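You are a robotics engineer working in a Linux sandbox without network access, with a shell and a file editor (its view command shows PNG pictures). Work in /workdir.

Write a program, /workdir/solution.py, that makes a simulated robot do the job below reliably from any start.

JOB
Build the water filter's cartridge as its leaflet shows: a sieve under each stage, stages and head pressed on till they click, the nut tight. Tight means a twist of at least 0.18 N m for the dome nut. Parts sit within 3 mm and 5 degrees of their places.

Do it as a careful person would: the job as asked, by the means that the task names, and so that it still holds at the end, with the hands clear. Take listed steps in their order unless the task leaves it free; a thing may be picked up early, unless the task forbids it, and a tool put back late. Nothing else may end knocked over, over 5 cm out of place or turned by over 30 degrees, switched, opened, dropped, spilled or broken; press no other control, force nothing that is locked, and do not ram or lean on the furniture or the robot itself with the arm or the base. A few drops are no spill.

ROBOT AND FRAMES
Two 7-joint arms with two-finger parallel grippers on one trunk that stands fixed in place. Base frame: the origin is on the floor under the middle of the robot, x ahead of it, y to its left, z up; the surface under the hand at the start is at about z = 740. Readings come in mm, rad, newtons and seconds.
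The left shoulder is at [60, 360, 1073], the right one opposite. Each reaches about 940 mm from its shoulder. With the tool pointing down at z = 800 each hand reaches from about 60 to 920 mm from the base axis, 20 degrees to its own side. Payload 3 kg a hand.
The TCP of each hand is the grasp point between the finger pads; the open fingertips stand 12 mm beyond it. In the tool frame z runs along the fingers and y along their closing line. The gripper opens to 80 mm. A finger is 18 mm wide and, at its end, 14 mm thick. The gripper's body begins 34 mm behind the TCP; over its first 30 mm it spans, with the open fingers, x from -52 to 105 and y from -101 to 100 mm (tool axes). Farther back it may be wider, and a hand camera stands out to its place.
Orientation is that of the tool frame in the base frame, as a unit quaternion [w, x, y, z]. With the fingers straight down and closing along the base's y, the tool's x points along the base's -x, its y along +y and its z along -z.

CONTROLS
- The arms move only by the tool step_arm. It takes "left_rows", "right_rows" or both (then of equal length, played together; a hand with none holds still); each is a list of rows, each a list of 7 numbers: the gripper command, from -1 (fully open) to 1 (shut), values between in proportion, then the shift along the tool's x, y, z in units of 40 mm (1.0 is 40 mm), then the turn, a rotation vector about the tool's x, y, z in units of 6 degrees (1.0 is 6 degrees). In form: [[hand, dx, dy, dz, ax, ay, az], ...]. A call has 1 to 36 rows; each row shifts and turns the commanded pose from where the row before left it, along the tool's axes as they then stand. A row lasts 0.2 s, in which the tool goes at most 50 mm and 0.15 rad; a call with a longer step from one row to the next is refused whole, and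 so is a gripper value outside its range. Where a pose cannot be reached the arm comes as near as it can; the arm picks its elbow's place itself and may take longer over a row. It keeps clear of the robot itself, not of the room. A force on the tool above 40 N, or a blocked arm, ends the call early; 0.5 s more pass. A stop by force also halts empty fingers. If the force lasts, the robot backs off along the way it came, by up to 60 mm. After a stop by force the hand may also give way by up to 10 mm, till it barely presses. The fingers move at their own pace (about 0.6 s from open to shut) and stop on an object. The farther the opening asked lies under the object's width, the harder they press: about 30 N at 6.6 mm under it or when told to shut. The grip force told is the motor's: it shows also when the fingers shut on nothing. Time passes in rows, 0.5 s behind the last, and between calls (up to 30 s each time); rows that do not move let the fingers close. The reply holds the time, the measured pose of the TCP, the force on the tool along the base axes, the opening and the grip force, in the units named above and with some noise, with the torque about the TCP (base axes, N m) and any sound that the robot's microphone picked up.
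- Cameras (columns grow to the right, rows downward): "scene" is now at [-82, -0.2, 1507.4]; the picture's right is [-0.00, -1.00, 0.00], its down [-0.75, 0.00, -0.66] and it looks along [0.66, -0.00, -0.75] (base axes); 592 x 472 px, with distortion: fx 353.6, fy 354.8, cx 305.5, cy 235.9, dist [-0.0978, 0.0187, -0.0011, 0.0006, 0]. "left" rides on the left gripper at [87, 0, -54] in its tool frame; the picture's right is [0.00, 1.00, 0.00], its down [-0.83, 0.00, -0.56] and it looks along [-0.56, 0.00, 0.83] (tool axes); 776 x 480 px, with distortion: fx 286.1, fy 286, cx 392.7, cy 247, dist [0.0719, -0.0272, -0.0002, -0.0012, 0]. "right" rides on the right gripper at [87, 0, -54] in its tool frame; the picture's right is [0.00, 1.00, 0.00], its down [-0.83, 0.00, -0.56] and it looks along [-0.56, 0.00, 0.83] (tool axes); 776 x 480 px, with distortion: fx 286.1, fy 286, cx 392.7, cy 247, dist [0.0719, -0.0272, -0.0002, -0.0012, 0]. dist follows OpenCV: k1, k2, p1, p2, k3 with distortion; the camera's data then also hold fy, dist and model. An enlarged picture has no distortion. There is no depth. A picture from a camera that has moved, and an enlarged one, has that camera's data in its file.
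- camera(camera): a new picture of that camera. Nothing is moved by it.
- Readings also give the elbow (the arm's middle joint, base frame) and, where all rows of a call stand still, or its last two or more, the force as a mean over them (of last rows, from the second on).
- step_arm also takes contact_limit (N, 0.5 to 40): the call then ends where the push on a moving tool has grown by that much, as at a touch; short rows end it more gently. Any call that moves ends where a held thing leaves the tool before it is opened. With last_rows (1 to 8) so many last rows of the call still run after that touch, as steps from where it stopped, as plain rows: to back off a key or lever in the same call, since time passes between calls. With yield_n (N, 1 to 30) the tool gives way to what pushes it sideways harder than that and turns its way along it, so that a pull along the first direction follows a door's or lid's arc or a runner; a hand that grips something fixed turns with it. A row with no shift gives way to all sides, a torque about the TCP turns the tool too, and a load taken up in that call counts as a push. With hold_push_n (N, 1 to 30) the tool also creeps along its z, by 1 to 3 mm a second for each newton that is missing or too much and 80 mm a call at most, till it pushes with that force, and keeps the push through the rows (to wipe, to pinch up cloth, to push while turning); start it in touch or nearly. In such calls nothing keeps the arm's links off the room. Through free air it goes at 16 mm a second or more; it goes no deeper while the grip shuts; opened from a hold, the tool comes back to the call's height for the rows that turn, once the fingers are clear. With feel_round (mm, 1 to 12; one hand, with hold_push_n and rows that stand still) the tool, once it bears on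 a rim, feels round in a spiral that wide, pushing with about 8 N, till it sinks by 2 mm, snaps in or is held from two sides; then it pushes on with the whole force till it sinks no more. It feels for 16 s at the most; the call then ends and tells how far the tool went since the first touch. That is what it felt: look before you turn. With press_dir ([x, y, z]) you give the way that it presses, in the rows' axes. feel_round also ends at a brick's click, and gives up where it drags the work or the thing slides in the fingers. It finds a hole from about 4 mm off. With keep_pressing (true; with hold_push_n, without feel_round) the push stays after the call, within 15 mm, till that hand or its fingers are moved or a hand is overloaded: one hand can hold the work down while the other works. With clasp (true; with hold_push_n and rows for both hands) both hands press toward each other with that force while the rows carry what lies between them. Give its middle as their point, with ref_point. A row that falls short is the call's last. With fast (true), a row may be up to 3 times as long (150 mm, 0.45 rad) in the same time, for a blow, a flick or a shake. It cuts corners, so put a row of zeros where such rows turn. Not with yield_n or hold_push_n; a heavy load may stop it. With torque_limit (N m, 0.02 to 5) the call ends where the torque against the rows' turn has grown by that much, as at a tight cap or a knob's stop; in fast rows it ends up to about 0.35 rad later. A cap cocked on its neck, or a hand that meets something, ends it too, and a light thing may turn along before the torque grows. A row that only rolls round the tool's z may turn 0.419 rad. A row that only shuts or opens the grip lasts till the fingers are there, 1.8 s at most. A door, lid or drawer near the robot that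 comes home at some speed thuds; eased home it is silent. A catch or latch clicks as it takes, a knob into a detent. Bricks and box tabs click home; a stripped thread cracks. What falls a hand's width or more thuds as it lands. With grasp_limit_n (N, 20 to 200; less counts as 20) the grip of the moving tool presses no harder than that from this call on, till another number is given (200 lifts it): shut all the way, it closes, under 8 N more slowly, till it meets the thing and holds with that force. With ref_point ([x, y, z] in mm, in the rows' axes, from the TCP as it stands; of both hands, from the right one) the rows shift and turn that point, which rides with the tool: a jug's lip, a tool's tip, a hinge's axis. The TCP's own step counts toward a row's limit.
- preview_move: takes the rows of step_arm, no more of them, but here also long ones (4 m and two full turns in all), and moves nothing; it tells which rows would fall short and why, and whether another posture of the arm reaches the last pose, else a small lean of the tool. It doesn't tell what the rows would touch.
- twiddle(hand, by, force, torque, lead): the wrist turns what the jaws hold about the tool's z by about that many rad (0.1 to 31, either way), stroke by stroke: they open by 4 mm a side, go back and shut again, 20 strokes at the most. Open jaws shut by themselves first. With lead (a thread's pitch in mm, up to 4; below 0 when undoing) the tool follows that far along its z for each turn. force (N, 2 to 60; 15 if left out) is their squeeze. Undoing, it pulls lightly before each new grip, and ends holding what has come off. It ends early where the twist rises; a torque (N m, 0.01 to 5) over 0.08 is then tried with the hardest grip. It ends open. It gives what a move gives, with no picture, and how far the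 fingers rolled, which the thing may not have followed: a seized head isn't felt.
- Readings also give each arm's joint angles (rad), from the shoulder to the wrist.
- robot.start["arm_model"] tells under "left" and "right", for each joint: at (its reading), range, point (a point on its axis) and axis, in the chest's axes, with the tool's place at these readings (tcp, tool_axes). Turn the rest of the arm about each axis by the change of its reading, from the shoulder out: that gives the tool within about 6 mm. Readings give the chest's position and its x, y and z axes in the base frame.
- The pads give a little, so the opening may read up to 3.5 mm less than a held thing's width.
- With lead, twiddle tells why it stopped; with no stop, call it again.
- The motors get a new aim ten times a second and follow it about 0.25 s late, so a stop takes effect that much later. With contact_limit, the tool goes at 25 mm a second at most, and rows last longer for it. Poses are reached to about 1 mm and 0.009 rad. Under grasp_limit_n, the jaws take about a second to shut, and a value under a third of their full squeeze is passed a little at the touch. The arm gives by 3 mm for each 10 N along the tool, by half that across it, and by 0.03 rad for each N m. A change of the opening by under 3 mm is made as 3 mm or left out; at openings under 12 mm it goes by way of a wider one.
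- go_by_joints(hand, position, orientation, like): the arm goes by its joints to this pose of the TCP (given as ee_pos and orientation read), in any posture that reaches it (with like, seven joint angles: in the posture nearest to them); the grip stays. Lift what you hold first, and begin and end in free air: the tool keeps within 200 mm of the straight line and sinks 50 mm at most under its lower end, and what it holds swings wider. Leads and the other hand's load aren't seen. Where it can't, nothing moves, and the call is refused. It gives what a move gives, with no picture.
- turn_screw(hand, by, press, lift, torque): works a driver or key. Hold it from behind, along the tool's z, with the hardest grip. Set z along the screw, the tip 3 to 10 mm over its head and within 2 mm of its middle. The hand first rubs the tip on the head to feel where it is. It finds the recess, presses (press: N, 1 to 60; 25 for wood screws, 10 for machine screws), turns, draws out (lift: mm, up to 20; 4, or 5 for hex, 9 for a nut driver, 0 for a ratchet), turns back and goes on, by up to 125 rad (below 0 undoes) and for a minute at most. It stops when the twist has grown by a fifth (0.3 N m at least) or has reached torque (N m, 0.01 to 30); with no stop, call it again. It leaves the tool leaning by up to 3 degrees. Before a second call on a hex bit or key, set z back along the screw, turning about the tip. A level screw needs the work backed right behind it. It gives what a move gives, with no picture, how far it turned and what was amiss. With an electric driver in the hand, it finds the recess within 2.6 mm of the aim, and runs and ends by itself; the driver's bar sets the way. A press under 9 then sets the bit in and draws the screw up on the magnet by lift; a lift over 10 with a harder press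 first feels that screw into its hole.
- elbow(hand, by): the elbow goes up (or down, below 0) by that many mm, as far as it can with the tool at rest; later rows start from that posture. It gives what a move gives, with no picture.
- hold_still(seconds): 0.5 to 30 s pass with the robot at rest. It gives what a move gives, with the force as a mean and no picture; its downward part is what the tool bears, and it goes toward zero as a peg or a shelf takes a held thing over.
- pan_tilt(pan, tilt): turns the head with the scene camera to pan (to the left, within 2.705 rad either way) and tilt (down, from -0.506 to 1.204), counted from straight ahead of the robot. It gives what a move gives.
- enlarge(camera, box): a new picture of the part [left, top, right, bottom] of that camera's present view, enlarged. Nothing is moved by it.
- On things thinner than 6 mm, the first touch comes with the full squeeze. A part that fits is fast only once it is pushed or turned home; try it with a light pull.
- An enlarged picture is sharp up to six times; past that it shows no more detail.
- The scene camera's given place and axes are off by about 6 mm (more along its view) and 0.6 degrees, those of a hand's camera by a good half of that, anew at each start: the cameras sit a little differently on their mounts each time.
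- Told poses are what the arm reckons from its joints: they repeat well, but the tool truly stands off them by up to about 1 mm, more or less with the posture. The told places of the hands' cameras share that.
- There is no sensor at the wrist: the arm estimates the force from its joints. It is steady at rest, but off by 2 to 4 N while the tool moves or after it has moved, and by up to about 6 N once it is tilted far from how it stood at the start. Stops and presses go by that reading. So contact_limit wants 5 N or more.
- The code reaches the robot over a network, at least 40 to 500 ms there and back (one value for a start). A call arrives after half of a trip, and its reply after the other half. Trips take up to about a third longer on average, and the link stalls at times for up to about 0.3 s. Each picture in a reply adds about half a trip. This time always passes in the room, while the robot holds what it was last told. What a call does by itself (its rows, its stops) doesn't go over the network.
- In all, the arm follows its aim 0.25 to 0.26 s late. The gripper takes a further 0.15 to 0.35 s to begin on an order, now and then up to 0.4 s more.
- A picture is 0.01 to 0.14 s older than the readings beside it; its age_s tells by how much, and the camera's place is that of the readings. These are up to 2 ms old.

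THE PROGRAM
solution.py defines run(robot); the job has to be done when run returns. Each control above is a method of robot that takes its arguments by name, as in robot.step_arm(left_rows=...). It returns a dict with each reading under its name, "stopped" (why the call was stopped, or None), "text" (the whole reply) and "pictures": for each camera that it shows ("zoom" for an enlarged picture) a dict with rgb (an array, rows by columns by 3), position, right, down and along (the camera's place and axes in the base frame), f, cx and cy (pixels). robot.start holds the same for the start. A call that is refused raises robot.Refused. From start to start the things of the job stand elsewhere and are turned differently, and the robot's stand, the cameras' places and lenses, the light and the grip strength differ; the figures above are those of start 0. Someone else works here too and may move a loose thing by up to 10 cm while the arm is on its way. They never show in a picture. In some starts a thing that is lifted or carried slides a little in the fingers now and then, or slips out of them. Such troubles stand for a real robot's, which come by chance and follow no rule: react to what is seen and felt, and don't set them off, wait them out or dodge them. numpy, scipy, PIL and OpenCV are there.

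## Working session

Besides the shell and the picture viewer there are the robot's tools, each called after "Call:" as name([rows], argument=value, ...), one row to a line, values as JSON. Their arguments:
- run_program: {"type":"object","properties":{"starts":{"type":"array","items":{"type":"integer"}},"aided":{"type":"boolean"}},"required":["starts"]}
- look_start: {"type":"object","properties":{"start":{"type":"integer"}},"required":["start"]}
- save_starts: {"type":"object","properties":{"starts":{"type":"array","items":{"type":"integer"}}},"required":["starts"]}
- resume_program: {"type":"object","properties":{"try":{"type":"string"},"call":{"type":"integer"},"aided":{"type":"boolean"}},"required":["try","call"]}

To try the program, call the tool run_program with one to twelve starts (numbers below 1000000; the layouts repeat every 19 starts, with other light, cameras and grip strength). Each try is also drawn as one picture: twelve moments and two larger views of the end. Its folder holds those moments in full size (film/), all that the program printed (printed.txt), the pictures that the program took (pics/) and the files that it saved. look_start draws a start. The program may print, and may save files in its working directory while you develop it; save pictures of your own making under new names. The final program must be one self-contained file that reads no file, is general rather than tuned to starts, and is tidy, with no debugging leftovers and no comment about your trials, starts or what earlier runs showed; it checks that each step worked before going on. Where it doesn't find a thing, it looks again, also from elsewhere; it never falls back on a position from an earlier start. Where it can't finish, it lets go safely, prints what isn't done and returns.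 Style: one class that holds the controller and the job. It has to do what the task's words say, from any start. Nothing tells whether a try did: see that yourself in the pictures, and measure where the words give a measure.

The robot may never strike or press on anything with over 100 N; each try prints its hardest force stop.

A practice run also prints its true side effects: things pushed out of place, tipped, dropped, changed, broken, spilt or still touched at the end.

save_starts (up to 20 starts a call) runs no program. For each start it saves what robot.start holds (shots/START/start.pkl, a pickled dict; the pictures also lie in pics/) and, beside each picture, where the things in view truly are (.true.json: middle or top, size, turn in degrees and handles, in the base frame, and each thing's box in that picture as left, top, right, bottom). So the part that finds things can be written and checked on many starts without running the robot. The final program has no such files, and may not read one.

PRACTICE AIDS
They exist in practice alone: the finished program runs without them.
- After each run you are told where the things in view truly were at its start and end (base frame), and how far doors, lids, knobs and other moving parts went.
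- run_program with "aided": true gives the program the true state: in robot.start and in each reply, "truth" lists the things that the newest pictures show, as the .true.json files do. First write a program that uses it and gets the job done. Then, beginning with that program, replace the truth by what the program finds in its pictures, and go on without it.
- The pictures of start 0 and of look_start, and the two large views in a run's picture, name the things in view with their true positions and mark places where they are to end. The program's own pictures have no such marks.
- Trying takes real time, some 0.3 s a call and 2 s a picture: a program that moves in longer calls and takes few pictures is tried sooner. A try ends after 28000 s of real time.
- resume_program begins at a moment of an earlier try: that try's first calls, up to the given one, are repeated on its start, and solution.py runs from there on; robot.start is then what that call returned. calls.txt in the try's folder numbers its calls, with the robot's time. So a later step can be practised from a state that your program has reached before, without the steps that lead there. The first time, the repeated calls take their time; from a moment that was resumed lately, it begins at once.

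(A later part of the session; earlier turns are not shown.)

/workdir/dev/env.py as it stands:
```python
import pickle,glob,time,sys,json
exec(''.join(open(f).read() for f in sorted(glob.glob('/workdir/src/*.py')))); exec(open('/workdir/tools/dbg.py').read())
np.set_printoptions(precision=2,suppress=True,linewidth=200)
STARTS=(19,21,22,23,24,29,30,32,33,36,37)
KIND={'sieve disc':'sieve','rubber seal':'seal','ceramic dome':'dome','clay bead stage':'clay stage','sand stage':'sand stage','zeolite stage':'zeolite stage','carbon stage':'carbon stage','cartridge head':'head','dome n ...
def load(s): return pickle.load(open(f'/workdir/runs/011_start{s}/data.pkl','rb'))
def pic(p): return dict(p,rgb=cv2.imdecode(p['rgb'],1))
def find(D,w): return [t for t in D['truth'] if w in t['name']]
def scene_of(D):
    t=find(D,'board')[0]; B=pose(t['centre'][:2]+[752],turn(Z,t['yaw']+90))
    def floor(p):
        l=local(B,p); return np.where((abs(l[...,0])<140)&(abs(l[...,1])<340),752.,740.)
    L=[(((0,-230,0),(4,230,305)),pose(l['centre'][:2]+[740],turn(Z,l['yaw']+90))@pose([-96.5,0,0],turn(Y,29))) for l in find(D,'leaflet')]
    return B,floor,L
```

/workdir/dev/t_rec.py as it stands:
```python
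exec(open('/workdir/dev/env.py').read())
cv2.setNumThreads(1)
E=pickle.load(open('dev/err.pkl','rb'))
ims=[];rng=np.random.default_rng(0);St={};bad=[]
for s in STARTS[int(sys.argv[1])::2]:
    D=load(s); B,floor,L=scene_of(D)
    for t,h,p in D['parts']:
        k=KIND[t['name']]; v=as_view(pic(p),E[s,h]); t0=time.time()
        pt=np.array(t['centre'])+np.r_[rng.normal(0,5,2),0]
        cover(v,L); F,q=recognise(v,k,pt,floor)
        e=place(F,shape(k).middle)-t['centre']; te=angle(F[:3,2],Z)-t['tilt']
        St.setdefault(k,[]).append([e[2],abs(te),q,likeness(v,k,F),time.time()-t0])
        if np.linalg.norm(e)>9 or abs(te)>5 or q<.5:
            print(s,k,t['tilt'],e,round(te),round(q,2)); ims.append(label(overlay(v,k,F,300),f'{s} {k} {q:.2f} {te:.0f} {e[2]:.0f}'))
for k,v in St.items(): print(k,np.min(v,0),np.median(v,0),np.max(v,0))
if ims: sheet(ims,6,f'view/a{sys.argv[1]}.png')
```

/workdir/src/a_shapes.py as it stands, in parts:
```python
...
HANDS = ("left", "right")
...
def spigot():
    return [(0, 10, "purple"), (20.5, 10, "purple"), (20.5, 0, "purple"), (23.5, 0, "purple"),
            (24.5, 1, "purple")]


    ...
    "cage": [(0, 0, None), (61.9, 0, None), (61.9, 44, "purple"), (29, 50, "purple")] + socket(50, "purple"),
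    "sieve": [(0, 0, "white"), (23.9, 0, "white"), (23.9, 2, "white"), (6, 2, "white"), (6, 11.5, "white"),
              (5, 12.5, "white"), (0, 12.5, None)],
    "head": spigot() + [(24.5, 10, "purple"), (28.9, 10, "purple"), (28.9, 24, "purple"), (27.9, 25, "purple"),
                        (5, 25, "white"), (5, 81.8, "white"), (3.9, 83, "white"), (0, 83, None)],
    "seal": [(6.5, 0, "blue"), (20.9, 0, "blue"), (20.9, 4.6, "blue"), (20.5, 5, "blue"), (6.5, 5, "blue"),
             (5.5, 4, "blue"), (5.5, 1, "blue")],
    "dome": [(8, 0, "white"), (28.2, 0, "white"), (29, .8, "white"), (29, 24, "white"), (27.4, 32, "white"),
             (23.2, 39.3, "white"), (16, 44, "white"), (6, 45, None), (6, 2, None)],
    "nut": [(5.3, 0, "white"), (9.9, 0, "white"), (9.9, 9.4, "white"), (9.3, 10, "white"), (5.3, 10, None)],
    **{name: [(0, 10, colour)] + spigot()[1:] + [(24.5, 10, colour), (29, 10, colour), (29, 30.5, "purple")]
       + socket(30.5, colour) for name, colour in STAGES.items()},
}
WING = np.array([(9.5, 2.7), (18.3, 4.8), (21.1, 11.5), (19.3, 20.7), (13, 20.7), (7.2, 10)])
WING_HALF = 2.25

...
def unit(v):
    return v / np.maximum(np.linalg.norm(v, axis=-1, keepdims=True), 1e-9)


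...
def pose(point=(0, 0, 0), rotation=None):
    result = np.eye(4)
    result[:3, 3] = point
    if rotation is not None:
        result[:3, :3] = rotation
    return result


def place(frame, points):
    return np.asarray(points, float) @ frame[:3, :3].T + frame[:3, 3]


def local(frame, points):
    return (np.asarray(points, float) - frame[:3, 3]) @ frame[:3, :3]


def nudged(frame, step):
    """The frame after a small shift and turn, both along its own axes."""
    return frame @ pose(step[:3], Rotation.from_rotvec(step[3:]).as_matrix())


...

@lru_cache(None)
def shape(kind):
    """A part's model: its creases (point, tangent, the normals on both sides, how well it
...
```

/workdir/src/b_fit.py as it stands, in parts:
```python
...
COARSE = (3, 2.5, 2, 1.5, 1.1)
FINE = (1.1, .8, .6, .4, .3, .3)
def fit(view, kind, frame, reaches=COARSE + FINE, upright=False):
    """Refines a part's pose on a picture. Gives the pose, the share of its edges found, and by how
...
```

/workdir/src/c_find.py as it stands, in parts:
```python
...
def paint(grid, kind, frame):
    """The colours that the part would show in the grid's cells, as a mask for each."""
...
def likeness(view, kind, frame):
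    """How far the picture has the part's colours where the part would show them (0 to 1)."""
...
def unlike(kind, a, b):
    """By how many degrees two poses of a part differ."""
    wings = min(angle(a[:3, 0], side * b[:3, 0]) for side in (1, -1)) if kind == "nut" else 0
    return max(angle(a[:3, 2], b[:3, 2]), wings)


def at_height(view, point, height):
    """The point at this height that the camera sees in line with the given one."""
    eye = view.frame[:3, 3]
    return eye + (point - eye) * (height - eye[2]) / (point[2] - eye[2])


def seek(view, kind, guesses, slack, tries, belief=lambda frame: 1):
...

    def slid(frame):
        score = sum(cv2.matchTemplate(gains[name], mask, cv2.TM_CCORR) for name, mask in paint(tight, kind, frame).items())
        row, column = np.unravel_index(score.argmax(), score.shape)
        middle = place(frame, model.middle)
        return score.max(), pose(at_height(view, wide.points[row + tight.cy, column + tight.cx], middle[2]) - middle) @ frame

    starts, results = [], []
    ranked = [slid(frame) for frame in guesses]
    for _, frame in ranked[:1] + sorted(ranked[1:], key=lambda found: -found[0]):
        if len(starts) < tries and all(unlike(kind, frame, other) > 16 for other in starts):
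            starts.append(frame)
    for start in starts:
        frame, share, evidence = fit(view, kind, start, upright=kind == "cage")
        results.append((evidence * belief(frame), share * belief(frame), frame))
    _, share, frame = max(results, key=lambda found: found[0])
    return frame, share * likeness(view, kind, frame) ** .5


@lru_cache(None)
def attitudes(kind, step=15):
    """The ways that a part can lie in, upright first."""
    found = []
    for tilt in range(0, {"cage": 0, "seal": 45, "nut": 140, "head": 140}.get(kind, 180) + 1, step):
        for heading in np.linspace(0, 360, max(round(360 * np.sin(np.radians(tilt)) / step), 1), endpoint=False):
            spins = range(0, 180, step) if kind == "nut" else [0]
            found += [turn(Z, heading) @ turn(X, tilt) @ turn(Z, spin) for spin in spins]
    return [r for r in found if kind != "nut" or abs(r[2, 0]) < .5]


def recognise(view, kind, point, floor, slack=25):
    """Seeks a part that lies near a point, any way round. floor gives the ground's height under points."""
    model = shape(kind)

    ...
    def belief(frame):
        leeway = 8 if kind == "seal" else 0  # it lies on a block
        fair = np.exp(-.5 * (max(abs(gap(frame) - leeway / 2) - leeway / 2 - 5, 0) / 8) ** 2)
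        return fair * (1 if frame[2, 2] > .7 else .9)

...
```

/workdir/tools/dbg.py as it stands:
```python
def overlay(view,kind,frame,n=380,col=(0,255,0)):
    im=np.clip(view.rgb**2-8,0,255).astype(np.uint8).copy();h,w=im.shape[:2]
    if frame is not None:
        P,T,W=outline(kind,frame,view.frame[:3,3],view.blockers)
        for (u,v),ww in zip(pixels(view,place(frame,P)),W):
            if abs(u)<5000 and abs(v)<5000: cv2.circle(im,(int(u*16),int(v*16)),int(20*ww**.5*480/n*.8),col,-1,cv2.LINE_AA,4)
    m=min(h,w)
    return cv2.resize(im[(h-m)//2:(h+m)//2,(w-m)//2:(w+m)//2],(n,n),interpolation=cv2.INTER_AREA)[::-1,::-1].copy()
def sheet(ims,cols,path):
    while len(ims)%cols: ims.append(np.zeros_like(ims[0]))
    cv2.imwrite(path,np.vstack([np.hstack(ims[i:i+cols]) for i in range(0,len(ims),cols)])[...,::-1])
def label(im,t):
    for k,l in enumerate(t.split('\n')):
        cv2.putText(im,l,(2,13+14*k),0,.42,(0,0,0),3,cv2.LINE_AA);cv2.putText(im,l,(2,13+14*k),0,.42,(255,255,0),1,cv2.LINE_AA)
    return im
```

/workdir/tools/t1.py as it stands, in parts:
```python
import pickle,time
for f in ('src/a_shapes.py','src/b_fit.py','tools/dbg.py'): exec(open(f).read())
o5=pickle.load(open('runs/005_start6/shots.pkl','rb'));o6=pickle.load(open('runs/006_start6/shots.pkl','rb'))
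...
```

View /workdir/view/a.png

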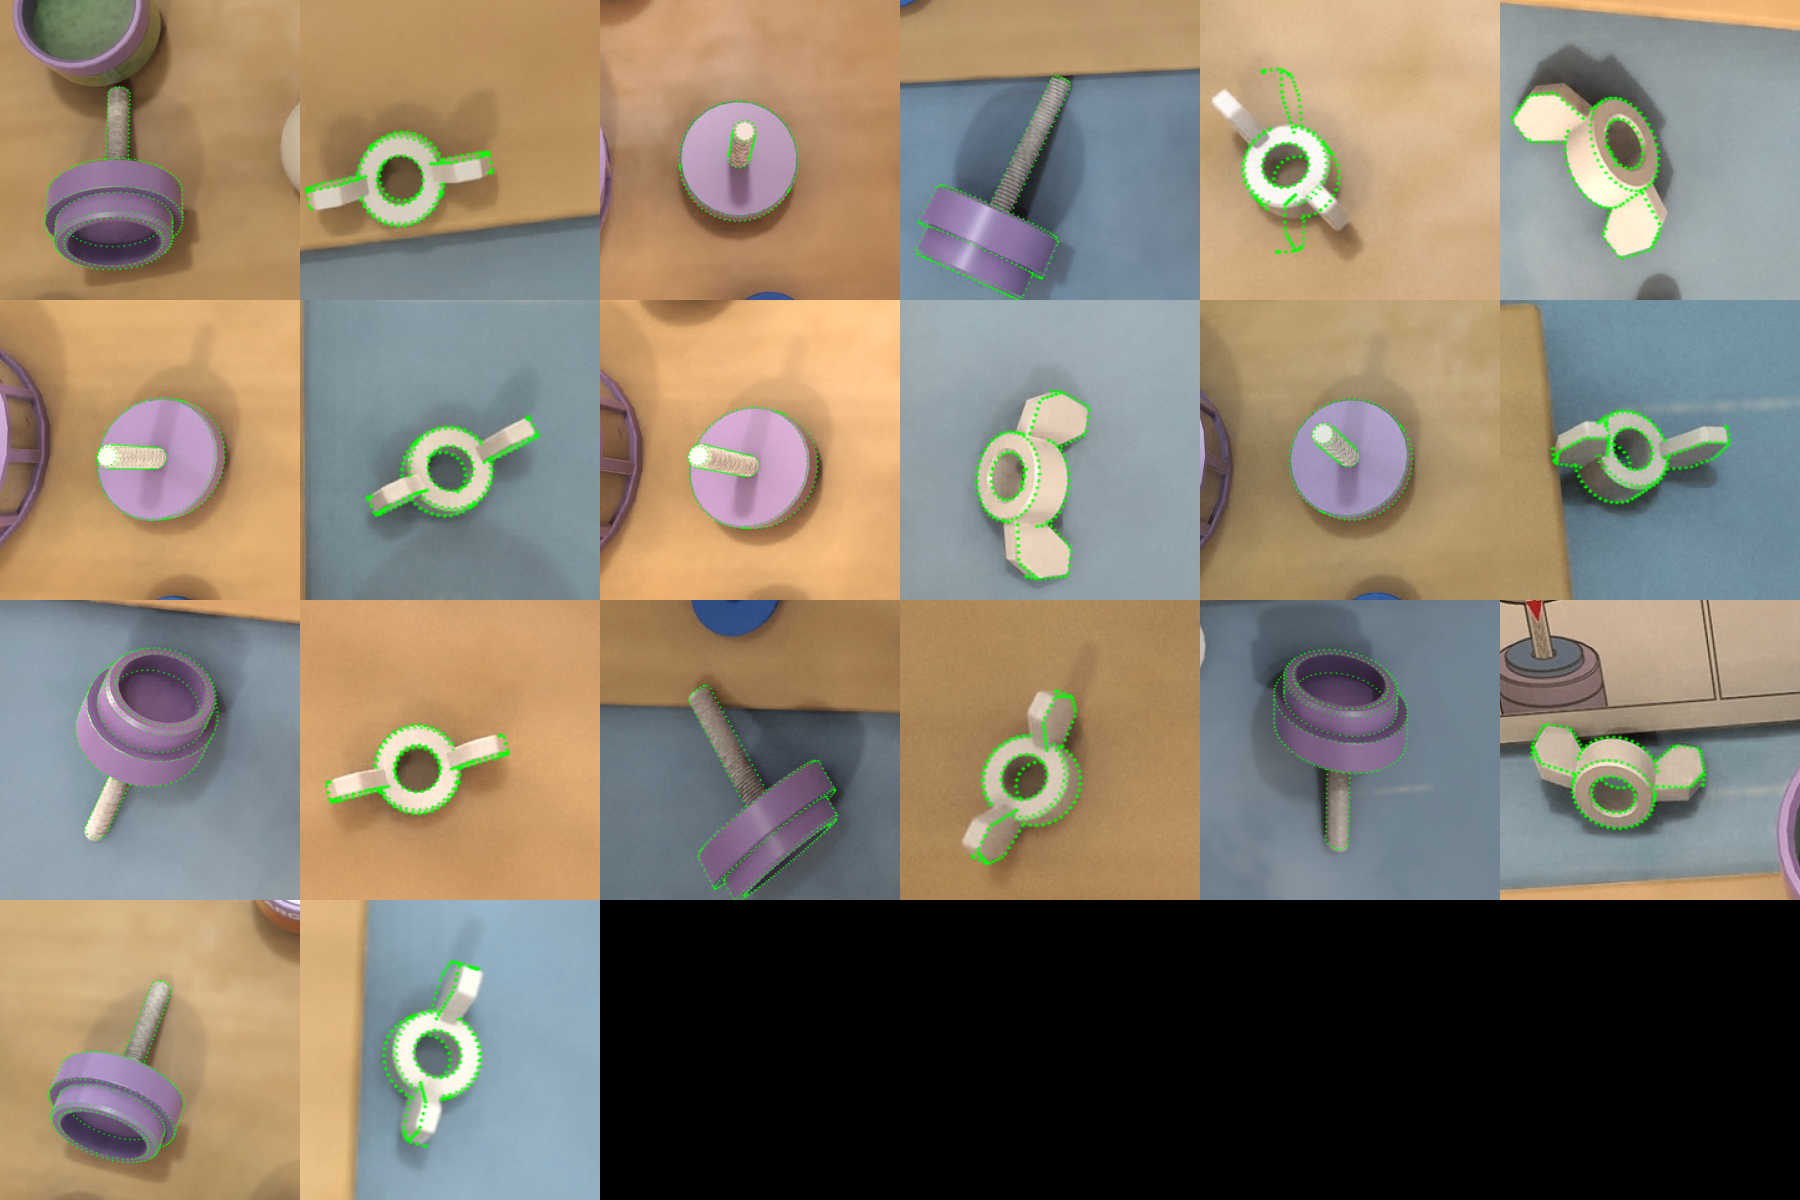

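```bash
cd /workdir && python3 - <<'EOF'
s=open('src/a_shapes.py').read()
s=s.replace('''    return [(0, 10, "purple"), (20.5, 10, "purple"), (20.5, 0, "purple"), (23.5, 0, "purple"),
            (24.5, 1, "purple")]''','''    return [(19.5, 10, "purple"), (19.5, 0, "purple"), (23.2, 0, "purple"), (24.5, 1.2, "purple")]''')
s=s.replace('''"head": spigot() + [(24.5, 10, "purple"), (28.9, 10, "purple"), (28.9, 24, "purple"), (27.9, 25, "purple"),
                        (5, 25, "white"), (5, 81.8, "white"), (3.9, 83, "white"), (0, 83, None)],''','''"head": [(0, 10, "purple")] + spigot() + [
        (24.5, 10, "purple"), (28.85, 10, "purple"), (28.85, 23.9, "purple"), (27.9, 24.9, "purple"),
        (4.95, 25, "white"), (4.95, 81.7, "white"), (3.9, 83, "white"), (0, 83, None)],''')
s=s.replace("[(0, 10, colour)] + spigot()[1:] +","[(0, 10, colour)] + spigot() +")
s=s.replace('''[(0, 0, "white"), (23.9, 0, "white"), (23.9, 2, "white"), (6, 2, "white"), (6, 11.5, "white"),
              (5, 12.5, "white"), (0, 12.5, None)]''','''[(0, 0, "white"), (23.7, 0, "white"), (23.7, 2, "white"), (6, 2, "white"), (6, 11.5, "white"),
              (5, 12.5, "white"), (0, 12.5, None)]''')
s=s.replace('''(29, .8, "white"), (29, 24, "white"), (27.4, 32, "white"),''','''(28.9, .9, "white"), (28.95, 24, "white"), (27.3, 32, "white"),''')
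s=s.replace("(6, 45, None), (6, 2, None)","(5.6, 45.2, None), (5.6, 2, None)")
s=s.replace('''[(5.3, 0, "white"), (9.9, 0, "white"), (9.9, 9.4, "white"), (9.3, 10, "white"), (5.3, 10, None)]''','''[(5.9, 0, "white"), (9.85, 0, "white"), (9.85, 9.3, "white"), (9.4, 10, "white"), (5.25, 10, None),
            (5.25, .6, "white")]''')
s=s.replace("[(9.5, 2.7), (18.3, 4.8), (21.1, 11.5), (19.3, 20.7), (13, 20.7), (7.2, 10)]","[(9.5, 2.7), (18.15, 4.8), (20.85, 11.5), (19.1, 20.5), (13.1, 20.5), (7.4, 10)]").replace("WING_HALF = 2.25","WING_HALF = 2.13")
open('src/a_shapes.py','w').write(s)

s=open('src/c_find.py').read()
old=s[s.index("    def slid(frame):"):s.index("@lru_cache(None)\ndef attitudes")]
new='''    def slid(frame):
        score = sum(cv2.matchTemplate(gains[name], mask, cv2.TM_CCORR) for name, mask in paint(tight, kind, frame).items())
        row, column = np.unravel_index(score.argmax(), score.shape)
        middle = place(frame, model.middle)
        target = at_height(view, wide.points[row + tight.cy, column + tight.cx], middle[2])
        return Record(score=score.max(), frame=pose(target - middle) @ frame)

    def fitted(start, reaches):
        frame, share, evidence = fit(view, kind, start, reaches, upright=kind == "cage")
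        area = sum(np.sum(gains[name] * mask) for name, mask in paint(wide, kind, frame).items())
        score = max(evidence, 0) * max(area, 1) ** .5 * belief(frame)
        return Record(score=score, frame=frame, share=share * belief(frame))

    def ranked(finds):
        return sorted(finds, key=lambda find: -find.score)

    starts = [slid(guesses[0]).frame]
    for find in ranked(map(slid, guesses[1:])):
        if len(starts) < tries and all(unlike(kind, find.frame, other) > 16 for other in starts):
            starts.append(find.frame)
    finds = [fitted(start, COARSE + FINE) for start in starts + guesses[:1]]
    shake, middle = np.random.default_rng(0), pose(model.middle)
    for size, count in ((1, 3), (.7, 2), (.4, 1)):
        for find in ranked(finds)[:count]:
            for step in shake.normal(0, size, (4, 6)) * np.r_[1.5, 1.5, 1.5, [0 if kind == "cage" else .13] * 3]:
                start = nudged(find.frame @ middle, step) @ np.linalg.inv(middle)
                finds.append(fitted(slid(start).frame if size == 1 else start, COARSE[2:] + FINE))
    best = ranked(finds)[0]
    return best.frame, best.share * likeness(view, kind, best.frame) ** .5


'''
s=s.replace(old,new)
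open('src/c_find.py','w').write(s)
EOF
sed -i 's/np.linalg.norm(e)>9/np.linalg.norm(e)>6/; s/q<.5:/q<.55:/' dev/t_rec.py
export OMP_NUM_THREADS=1 OPENBLAS_NUM_THREADS=1; python3 dev/t_rec.py 0 > /tmp/o0 2>&1 & python3 dev/t_rec.py 1 > /tmp/o1 2>&1; wait; cat /tmp/o0 /tmp/o1
```

```text
22 head 112 [ 0.81 -0.24 -0.09] 1 0.55
30 sieve 0 [ 1.37 -3.85 -1.83] 4 0.53
30 dome 0 [ 5.69  2.27 -1.32] 0 0.79
30 nut 17 [-1.41 -4.95 -4.16] 0 0.74
33 clay stage 0 [ 3.6  -0.86  3.73] 17 0.53
33 sand stage 0 [-1.1  -0.99 -0.09] 0 0.51
33 carbon stage 90 [ 4.08  1.43 -4.26] 0 0.55
33 head 102 [-0.58 -2.18  4.26] -1 0.52
37 sieve 0 [ 6.46 -0.25 -2.27] 0 0.71
37 dome 0 [ 0.02 -0.01  1.17] 6 0.79
37 clay stage 0 [ 0.63  1.84 -1.47] 0 0.5
37 sand stage 0 [ 4.85  3.1  -0.87] 0 0.55
37 carbon stage 90 [ 1.62  6.12 -4.19] 0 0.52
37 nut 0 [ 1.57 -0.1  -3.17] 16 0.6
sieve [-3.85  0.14  0.53  0.92  0.86] [-0.99  0.42  0.82  0.96  0.91] [1.   3.87 0.87 0.98 1.08]
seal [-0.52  0.84  0.73  0.86  0.89] [0.21 1.17 0.76 0.87 0.92] [1.64 1.49 0.81 0.89 1.05]
dome [-1.32  0.15  0.76  0.87  0.97] [0.54 0.47 0.81 0.93 1.03] [1.22 6.41 0.88 0.95 1.1 ]
clay stage [-1.47  0.1   0.5   0.46  2.37] [-0.4   0.27  0.7   0.8   2.5 ] [ 3.73 17.3   0.81  0.9   2.79]
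sand stage [-2.2   0.02  0.51  0.39  2.5 ] [-0.56  0.38  0.72  0.76  2.57] [0.64 0.45 0.78 0.83 2.73]
zeolite stage [-1.32  0.18  0.6   0.73  2.44] [-0.94  0.3   0.73  0.83  2.51] [0.26 0.48 0.79 0.88 2.6 ]
carbon stage [-4.26  0.08  0.52  0.74  2.37] [-1.12  0.35  0.66  0.84  2.61] [-0.5   0.47  0.8   0.87  2.64]
head [-4.98  0.33  0.52  0.85  1.97] [0.4  0.63 0.6  0.92 2.16] [4.26 0.9  0.8  0.93 2.23]
nut [-4.16  0.31  0.6   0.77  2.01] [-2.06  0.69  0.72  0.86  2.11] [ 1.99 15.62  0.77  0.95  2.19]
cage [-1.27  0.    0.76  0.98  1.5 ] [-0.04  0.    0.8   0.98  1.6 ] [1.9  0.   0.84 0.99 1.71]
21 sieve 0 [ 0.33  0.56 -1.77] 5 0.82
21 nut 124 [ 1.86 -3.13 -3.24] -114 0.37
23 clay stage 0 [-2.46 -1.81 -3.95] 5 0.66
23 head 113 [ -5.74   3.44 -11.42] 1 0.43
32 sand stage 90 [-0.84  0.37  1.05] 1 0.55
sieve [-3.95  0.17  0.69  0.93  0.87] [-1.37  0.64  0.8   0.96  0.91] [0.38 5.3  0.86 0.97 1.06]
seal [-0.31  0.56  0.78  0.86  0.89] [0.13 0.89 0.81 0.87 0.92] [1.38 1.22 0.81 0.87 1.01]
dome [-0.18  0.14  0.79  0.9   0.99] [0.01 0.36 0.82 0.92 1.04] [0.91 0.62 0.86 0.93 1.13]
clay stage [-3.95  0.09  0.66  0.85  2.41] [-1.34  0.23  0.76  0.86  2.55] [-0.37  5.31  0.79  0.91  2.69]
sand stage [-1.07  0.15  0.55  0.76  2.41] [-0.81  0.38  0.74  0.81  2.68] [1.05 1.21 0.75 0.85 2.78]
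zeolite stage [-1.13  0.12  0.7   0.8   2.38] [-0.96  0.16  0.74  0.82  2.51] [-0.25  0.18  0.75  0.85  2.69]
carbon stage [-3.01  0.2   0.62  0.75  2.25] [-0.53  0.26  0.7   0.78  2.55] [0.18 0.46 0.75 0.83 2.65]
head [-11.42   0.27   0.43   0.76   1.59] [-0.1   0.34  0.66  0.92  2.09] [1.49 0.66 0.77 0.94 2.43]
nut [-3.24  0.31  0.37  0.65  1.96] [-2.04  1.06  0.69  0.88  2.09] [  2.67 113.93   0.78   0.91   2.18]
cage [-1.38  0.    0.8   0.98  1.45] [-0.07  0.    0.81  0.99  1.53] [0.29 0.   0.83 0.99 1.58]
```

```bash
cd /workdir && cat > src/d_arm.py <<'EOF'


# ---------------------------------------------------------------- the arm's kinematics

def arm_from(readings, hand):
    """The arm's joints as screws in the base frame."""
    model = readings["arm_model"][hand]
    chest = pose(readings["chest position"], np.transpose(readings["chest axes"]))
    axes = unit(np.array(model["axis"]) @ chest[:3, :3].T)
    tool = chest @ pose(model["tcp"], Rotation.from_matrix(np.transpose(model["tool_axes"])).as_matrix())
    return Record(at=np.array(model["at"]), limits=np.array(model["range"]).T, points=place(chest, model["point"]),
                  axes=axes, cross=np.cross(np.eye(3), axes[:, None]), tool=tool, side=1 if hand == "left" else -1)


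def forward(arm, joints):
    """The tool's pose, and a point on each joint's axis with that axis."""
    a = (joints - arm.at)[:, None, None]
    moves = np.tile(np.eye(4), (7, 1, 1))
    moves[:, :3, :3] += np.sin(a) * arm.cross + (1 - np.cos(a)) * (arm.cross @ arm.cross)
    moves[:, :3, 3] = arm.points - (moves[:, :3, :3] @ arm.points[..., None])[..., 0]
    for i in range(1, 7):
        moves[i] = moves[i - 1] @ moves[i]
    points, axes = ((moves[:, :3, :3] @ v[..., None])[..., 0] for v in (arm.points, arm.axes))
    return moves[6] @ arm.tool, points + moves[:, :3, 3], axes


def step_between(a, b):
    """The shift and the rotation vector, along a's axes, that lead from pose a to pose b."""
    return np.r_[local(a, b[:3, 3]), cv2.Rodrigues(a[:3, :3].T @ b[:3, :3])[0][:, 0]]
EOF
cat > /tmp/v8.py <<'EOF'
exec(open('/workdir/dev/env.py').read())
def follow(arm,joints,goal,gain,rest,W):
    for it in range(8):
        T,P,A=forward(arm,joints); e=step_between(T,goal); e=np.r_[T[:3,:3]@e[:3]/300,T[:3,:3]@e[3:]]
        if np.abs(e).max()<1e-3 and it: break
        J=np.hstack([np.cross(A,T[:3,3]-P)/300,A]).T
        Ji=J.T@np.linalg.inv(J@J.T+1e-4*np.eye(6))
        d=Ji@e
        if it==0: d+=(np.eye(7)-Ji@J)@(gain*W*(rest-joints))
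        joints=joints+d
    return joints
seqs=[]
for s in STARTS:
    D=load(s); st=D['start']; arms={h:arm_from(st,h) for h in HANDS}; q={h:np.array(st[h+'_joint angles']) for h in HANDS}; fe=[]
    for k,S,stop in D['joints']:
        h='left' if 'left_rows' in k else 'right'; T=forward(arms[h],q[h])[0]; path=[]
        for r in k[h+'_rows']: T=nudged(T,np.r_[np.array(r[1:4])*40,np.radians(r[4:])*6]); path.append(T)
        q1=np.array(S[h][1]); fe.append(step_between(forward(arms[h],q1)[0],S[h][0]))
        e=step_between(T,S[h][0])
        if np.linalg.norm(e[:3])<5 and np.linalg.norm(e[3:])<.03: seqs.append((arms[h],q[h],path,q1,np.array(st[h+'_joint angles'])))
        else: print(s,h,'short',q1,e.round(2))
        q[h]=q1
    print(s,np.abs(fe).max(0))
for gain in(0,.02,.05,.1,.2,.5):
  for nm,W in(('all',np.ones(7)),('j3',np.eye(7)[2])):
    err=[]
    for arm,q0,path,q1,qs in seqs:
        q=q0
        for T in path: q=follow(arm,q,T,gain,np.array([0,0,0,2,0,1.2,0]),W)
        err.append(np.linalg.norm(forward(arm,q)[1][3]-forward(arm,q1)[1][3]))
    print(gain,nm,np.percentile(err,[50,90,100]))
EOF
OMP_NUM_THREADS=1 python3 /tmp/v8.py
```

```text
19 [0.87 0.89 0.89 0.   0.   0.  ]
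21 left short [ 0.83  1.26 -0.6   0.42  0.75  1.52  1.43] [-2.58 16.25 11.23 -0.04 -0.07  0.39]
21 left short [ 0.83  1.25 -0.6   0.42  0.75  1.53  1.39] [-26.19 -11.12  -7.94   0.63  -0.    -2.33]
21 left short [ 0.97  1.26 -0.6   0.4   0.71  1.49  1.73] [-251.34 -541.19   91.25   -0.13    0.19    1.03]
21 [0.88 0.76 0.86 0.   0.   0.  ]
22 [0.73 0.84 0.69 0.   0.   0.  ]
23 [0.61 0.52 0.8  0.   0.   0.  ]
24 [0.87 0.73 0.65 0.   0.   0.  ]
29 [0.61 0.86 0.8  0.   0.   0.  ]
30 [0.91 0.73 0.57 0.   0.   0.  ]
32 [0.91 1.07 1.06 0.   0.   0.  ]
33 [0.71 0.49 0.79 0.   0.   0.  ]
36 left short [ 0.47  1.19  0.2   0.41 -0.01  1.75  0.73] [-12.86  -7.53  -1.88   0.36   0.    -1.34]
36 left short [ 2.48  0.74 -1.46  1.78  0.79  1.35  2.07] [-40.61 -62.84  12.84  -0.02   0.03   0.15]
36 [0.82 0.8  1.07 0.   0.   0.  ]
37 [1.15 0.74 1.11 0.   0.   0.  ]
0 all [1.53 3.58 7.68]
0 j3 [1.53 3.58 7.68]
0.02 all [ 1.77  5.61 12.56]
0.02 j3 [  1.78   4.46 151.61]
0.05 all [ 2.5  11.17 21.2 ]
0.05 j3 [  2.95  11.35 151.27]
0.1 all [ 3.92 17.18 33.51]
0.1 j3 [  5.59  20.07 150.77]
0.2 all [ 5.61 20.51 42.57]
0.2 j3 [  9.94  28.27 150.12]
0.5 all [ 6.78 21.37 45.51]
0.5 j3 [ 11.51  30.49 149.74]
```

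```bash
cd /workdir
grep -E "^(turn|more|push|   nut|TIGHT|NUT|  down)" runs/010_start6/log.txt | cut -c1-190 | tail -75; tail -5 runs/010_start6/printed.txt; ls runs/010_start6
```

```text
  down [636.81 -37.18 946.06] [-2.9, -0.7, 24.9] [-0.11, 0.17, -0.09] 9.6 None ['heard: snap']
  down [ 635.75  -39.11 1026.66] [-0.7, -0.5, 5.4] [-0.1, 0.05, 0.04] 41.4 None []
  down [ 635.67  -39.24 1014.57] [0.9, 0.8, 8.9] [-0.09, 0.1, -0.03] 40.7 None []
  down [635.97 -38.35 998.97] [-0.7, -0.6, 8.9] [-0.05, -0.11, 0.0] 40.7 None []
push [ 634.6  -38.7 1005.3] [-0.2, 0.6, 6.4] None
push [ 634.8  -39.  1002.9] [-1.6, 0.8, 8.8] None
push [ 634.4  -39.1 1000. ] [-0.7, 0.4, 8.5] None
push [634.6 -39.  996.9] [-0.9, 0.3, 7.7] None
push [634.8 -39.2 993.6] [-2.2, -0.3, 8.7] None
push [634.6 -39.2 990.3] [-1.2, -0.5, 7.5] None
push [634.6 -39.6 987.6] [-1.3, -0.8, 7.7] None
push [634.4 -39.4 984.8] [0.1, -0.2, 9.6] None
push [634.4 -39.1 982.1] [1.5, 0.5, 8.8] None
push [634.4 -38.8 979.3] [1.0, 0.4, 8.4] None
push [634.8 -38.6 978.6] [1.4, 0.5, 12.5] None
push [635.3 -39.  978.6] [1.1, 1.1, 19.7] None
  down [ 633.96  -38.83 1031.  ] [0.7, -0.4, 0.3] [0.05, 0.03, -0.06] 18.9 None []
  down [ 634.1   -38.29 1030.1 ] [1.2, 2.1, -0.2] [0.01, -0.1, -0.07] 17.8 None []
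  down [ 634.1   -38.39 1030.1 ] [1.1, 2.3, -0.2] [0.01, -0.11, -0.08] 17.8 None []
  down [ 634.18  -38.11 1030.  ] [0.9, 2.4, 2.6] [-0.05, -0.12, -0.07] 17.8 None []
  down [ 634.    -38.19 1029.7 ] [1.2, 1.4, 4.4] [0.07, -0.12, -0.1] 17.8 None []
NUT ON 459.3
turn 0 [ 633.6  -39.6 1043.1] [6.2, 0.2, 4.2] [-0.07, 0.17, -0.02] [-0.29, -0.14, 0.01] 17.8 None None
turn 0 [ 633.9  -38.9 1043. ] [1.4, -2.6, 3.8] [0.03, -0.01, 0.0] [-0.4, 0.03, 0.09] 17.8 None None
   nut [ 637.2  -39.9 1027.5] 1028.34 0.57 9.2
turn 1 [ 635.2  -37.8 1038.6] [4.1, -1.2, 0.2] [-0.12, 0.12, 0.01] [-0.42, -0.1, -0.07] 17.8 None None
turn 1 [ 634.9  -38.  1038.2] [-0.2, -5.3, -0.4] [0.06, -0.05, -0.08] [-0.58, 0.23, -0.03] 17.8 None None
   nut [ 635.4  -31.5 1033. ] 1027.39 0.52 6.0
turn 2 [ 635.3  -37.6 1037.8] [3.6, -2.3, -1.4] [0.09, -0.04, -0.05] [-0.46, -0.14, 0.12] 17.8 None None
turn 2 [ 635.   -38.1 1037.3] [-0.9, -4.0, 0.5] [0.04, -0.08, -0.05] [-0.49, 0.12, 0.27] 17.8 None None
   nut [ 635.7  -29.1 1033.4] 1026.14 0.56 11.9
turn 3 [ 635.3  -37.9 1035.6] [1.9, -2.7, -0.5] [-0.02, -0.05, -0.15] [-0.34, -0.18, 0.19] 17.8 None None
turn 3 [ 635.2  -38.3 1035.3] [0.2, -2.3, 0.2] [-0.04, 0.14, 0.06] [-0.42, 0.06, 0.16] 17.8 None None
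   nut [ 636.   -30.4 1031.7] 1025.47 0.51 6.8
turn 4 [ 635.5  -37.8 1035.3] [2.6, -2.4, -0.9] [-0.1, -0.04, -0.04] [-0.28, -0.14, 0.13] 17.8 None None
turn 4 [ 635.   -38.2 1034.9] [-0.6, -3.7, 0.5] [-0.16, 0.06, -0.02] [-0.49, -0.03, 0.16] 17.8 None None
   nut [ 636.4  -31.4 1030.5] 1024.86 0.52 6.9
turn 5 [ 635.7  -37.9 1035.3] [3.6, -2.0, -0.4] [-0.05, 0.0, -0.13] [-0.14, -0.14, 0.09] 17.8 None None
turn 5 [ 635.2  -38.2 1034.9] [-0.5, -3.2, -0.3] [-0.24, 0.09, -0.11] [-0.34, 0.01, 0.15] 17.8 None None
   nut [ 636.   -29.8 1030.5] 1023.55 0.53 7.1
turn 6 [ 635.8  -37.7 1034.3] [1.2, -1.9, 1.4] [-0.05, -0.06, 0.03] [-0.19, -0.12, 0.11] 17.8 None None
turn 6 [ 635.1  -38.7 1034.2] [-0.3, -3.1, 1.7] [-0.05, 0.14, 0.07] [-0.26, 0.08, 0.13] 17.8 None None
   nut [ 635.2  -31.4 1029.4] 1023.76 0.6 4.1
turn 7 [ 635.9  -37.9 1034.7] [2.8, -2.0, 1.5] [-0.05, -0.02, -0.09] [-0.24, -0.13, 0.06] 17.8 None None
turn 7 [ 635.5  -38.1 1034.5] [-1.3, -3.5, 1.5] [-0.1, -0.13, 0.01] [-0.37, 0.18, 0.02] 17.8 None None
   nut [ 635.7  -33.3 1027.3] 1023.0 0.57 8.2
turn 8 [ 636.5  -38.2 1034.2] [2.7, -1.5, 2.5] [-0.06, -0.03, -0.04] [-0.15, -0.05, 0.02] 17.8 None None
turn 8 [ 635.4  -39.2 1034.1] [-0.9, -4.3, 3.0] [0.02, 0.13, -0.05] [-0.3, 0.11, 0.05] 17.8 None None
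   nut [ 635.6  -32.7 1026.8] 1022.01 0.51 8.2
turn 9 [ 636.3  -38.3 1034.5] [3.1, 0.0, 4.3] [-0.36, 0.02, -0.16] [-0.15, -0.2, 0.03] 17.8 None None
turn 9 [ 635.2  -39.  1034.2] [-3.0, -5.3, 5.0] [-0.01, 0.05, 0.04] [-0.39, 0.14, -0.05] 17.8 None None
   nut [ 634.6  -37.1 1024.2] 1022.88 0.57 5.2
turn 10 [ 634.7  -36.8 1034.2] [0.5, 0.0, -0.3] [-0.07, -0.02, 0.07] [0.07, -0.12, 0.03] 18.1 stopped in row 2 (right hand): the torque grew by the amount asked; the commanded pose is now th
TIGHT 555.8
more 0 168.9 [0.8, 1.1, -1.1] [-0.03, 0.06, 0.24] [0.11, -0.31, -0.11] 18.5 None None
more 1 162.8 [1.2, 0.7, -0.3] [-0.05, 0.17, 0.13] [0.06, -0.28, -0.04] 18.9 None None
more 2 156.6 [1.1, 0.4, -0.3] [-0.02, -0.12, 0.06] [0.19, 0.11, 0.04] 18.9 None None
more 3 150.6 [2.4, -0.1, -0.4] [-0.04, -0.21, 0.07] [0.15, 0.02, 0.08] 18.9 None None
more 4 144.5 [1.4, 0.0, 0.0] [-0.14, 0.13, 0.09] [-0.03, -0.26, 0.17] 18.5 None None
more 5 138.3 [2.8, -2.1, -0.8] [0.07, -0.05, -0.09] [-0.05, -0.22, 0.15] 18.1 None None
more 6 132.7 [3.6, -0.7, -0.9] [0.03, 0.07, 0.18] [0.05, -0.18, -0.1] 17.8 None None
more 7 126.8 [2.4, -1.2, 0.0] [-0.09, -0.15, 0.26] [0.23, -0.02, -0.18] 18.1 None None
more 8 121.0 [1.5, -1.3, -0.8] [-0.03, -0.1, 0.32] [0.24, 0.03, -0.21] 18.5 None None
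more 9 115.1 [2.6, -2.6, -1.0] [-0.02, 0.01, 0.3] [0.14, -0.06, -0.33] 18.9 None None
more 10 109.3 [0.8, -2.1, -0.3] [-0.14, -0.06, 0.44] [0.25, -0.04, -0.42] 19.2 None None
more 11 103.2 [0.4, -2.6, 0.6] [-0.02, -0.08, 0.44] [0.19, 0.0, -0.49] 19.2 None None
more 12 97.3 [1.0, -3.0, -0.4] [-0.03, 0.18, 0.39] [0.21, -0.11, -0.4] 19.2 None None
more 13 91.4 [-0.2, -2.5, -0.7] [-0.24, 0.08, 0.43] [0.05, -0.1, -0.43] 19.2 None None
   nut [ 636.2  -39.  1021.9] 1022.44 0.62 1.3
calls.txt
film
film.png
log.txt
pics
printed.txt
sheet.png
solution.py
```

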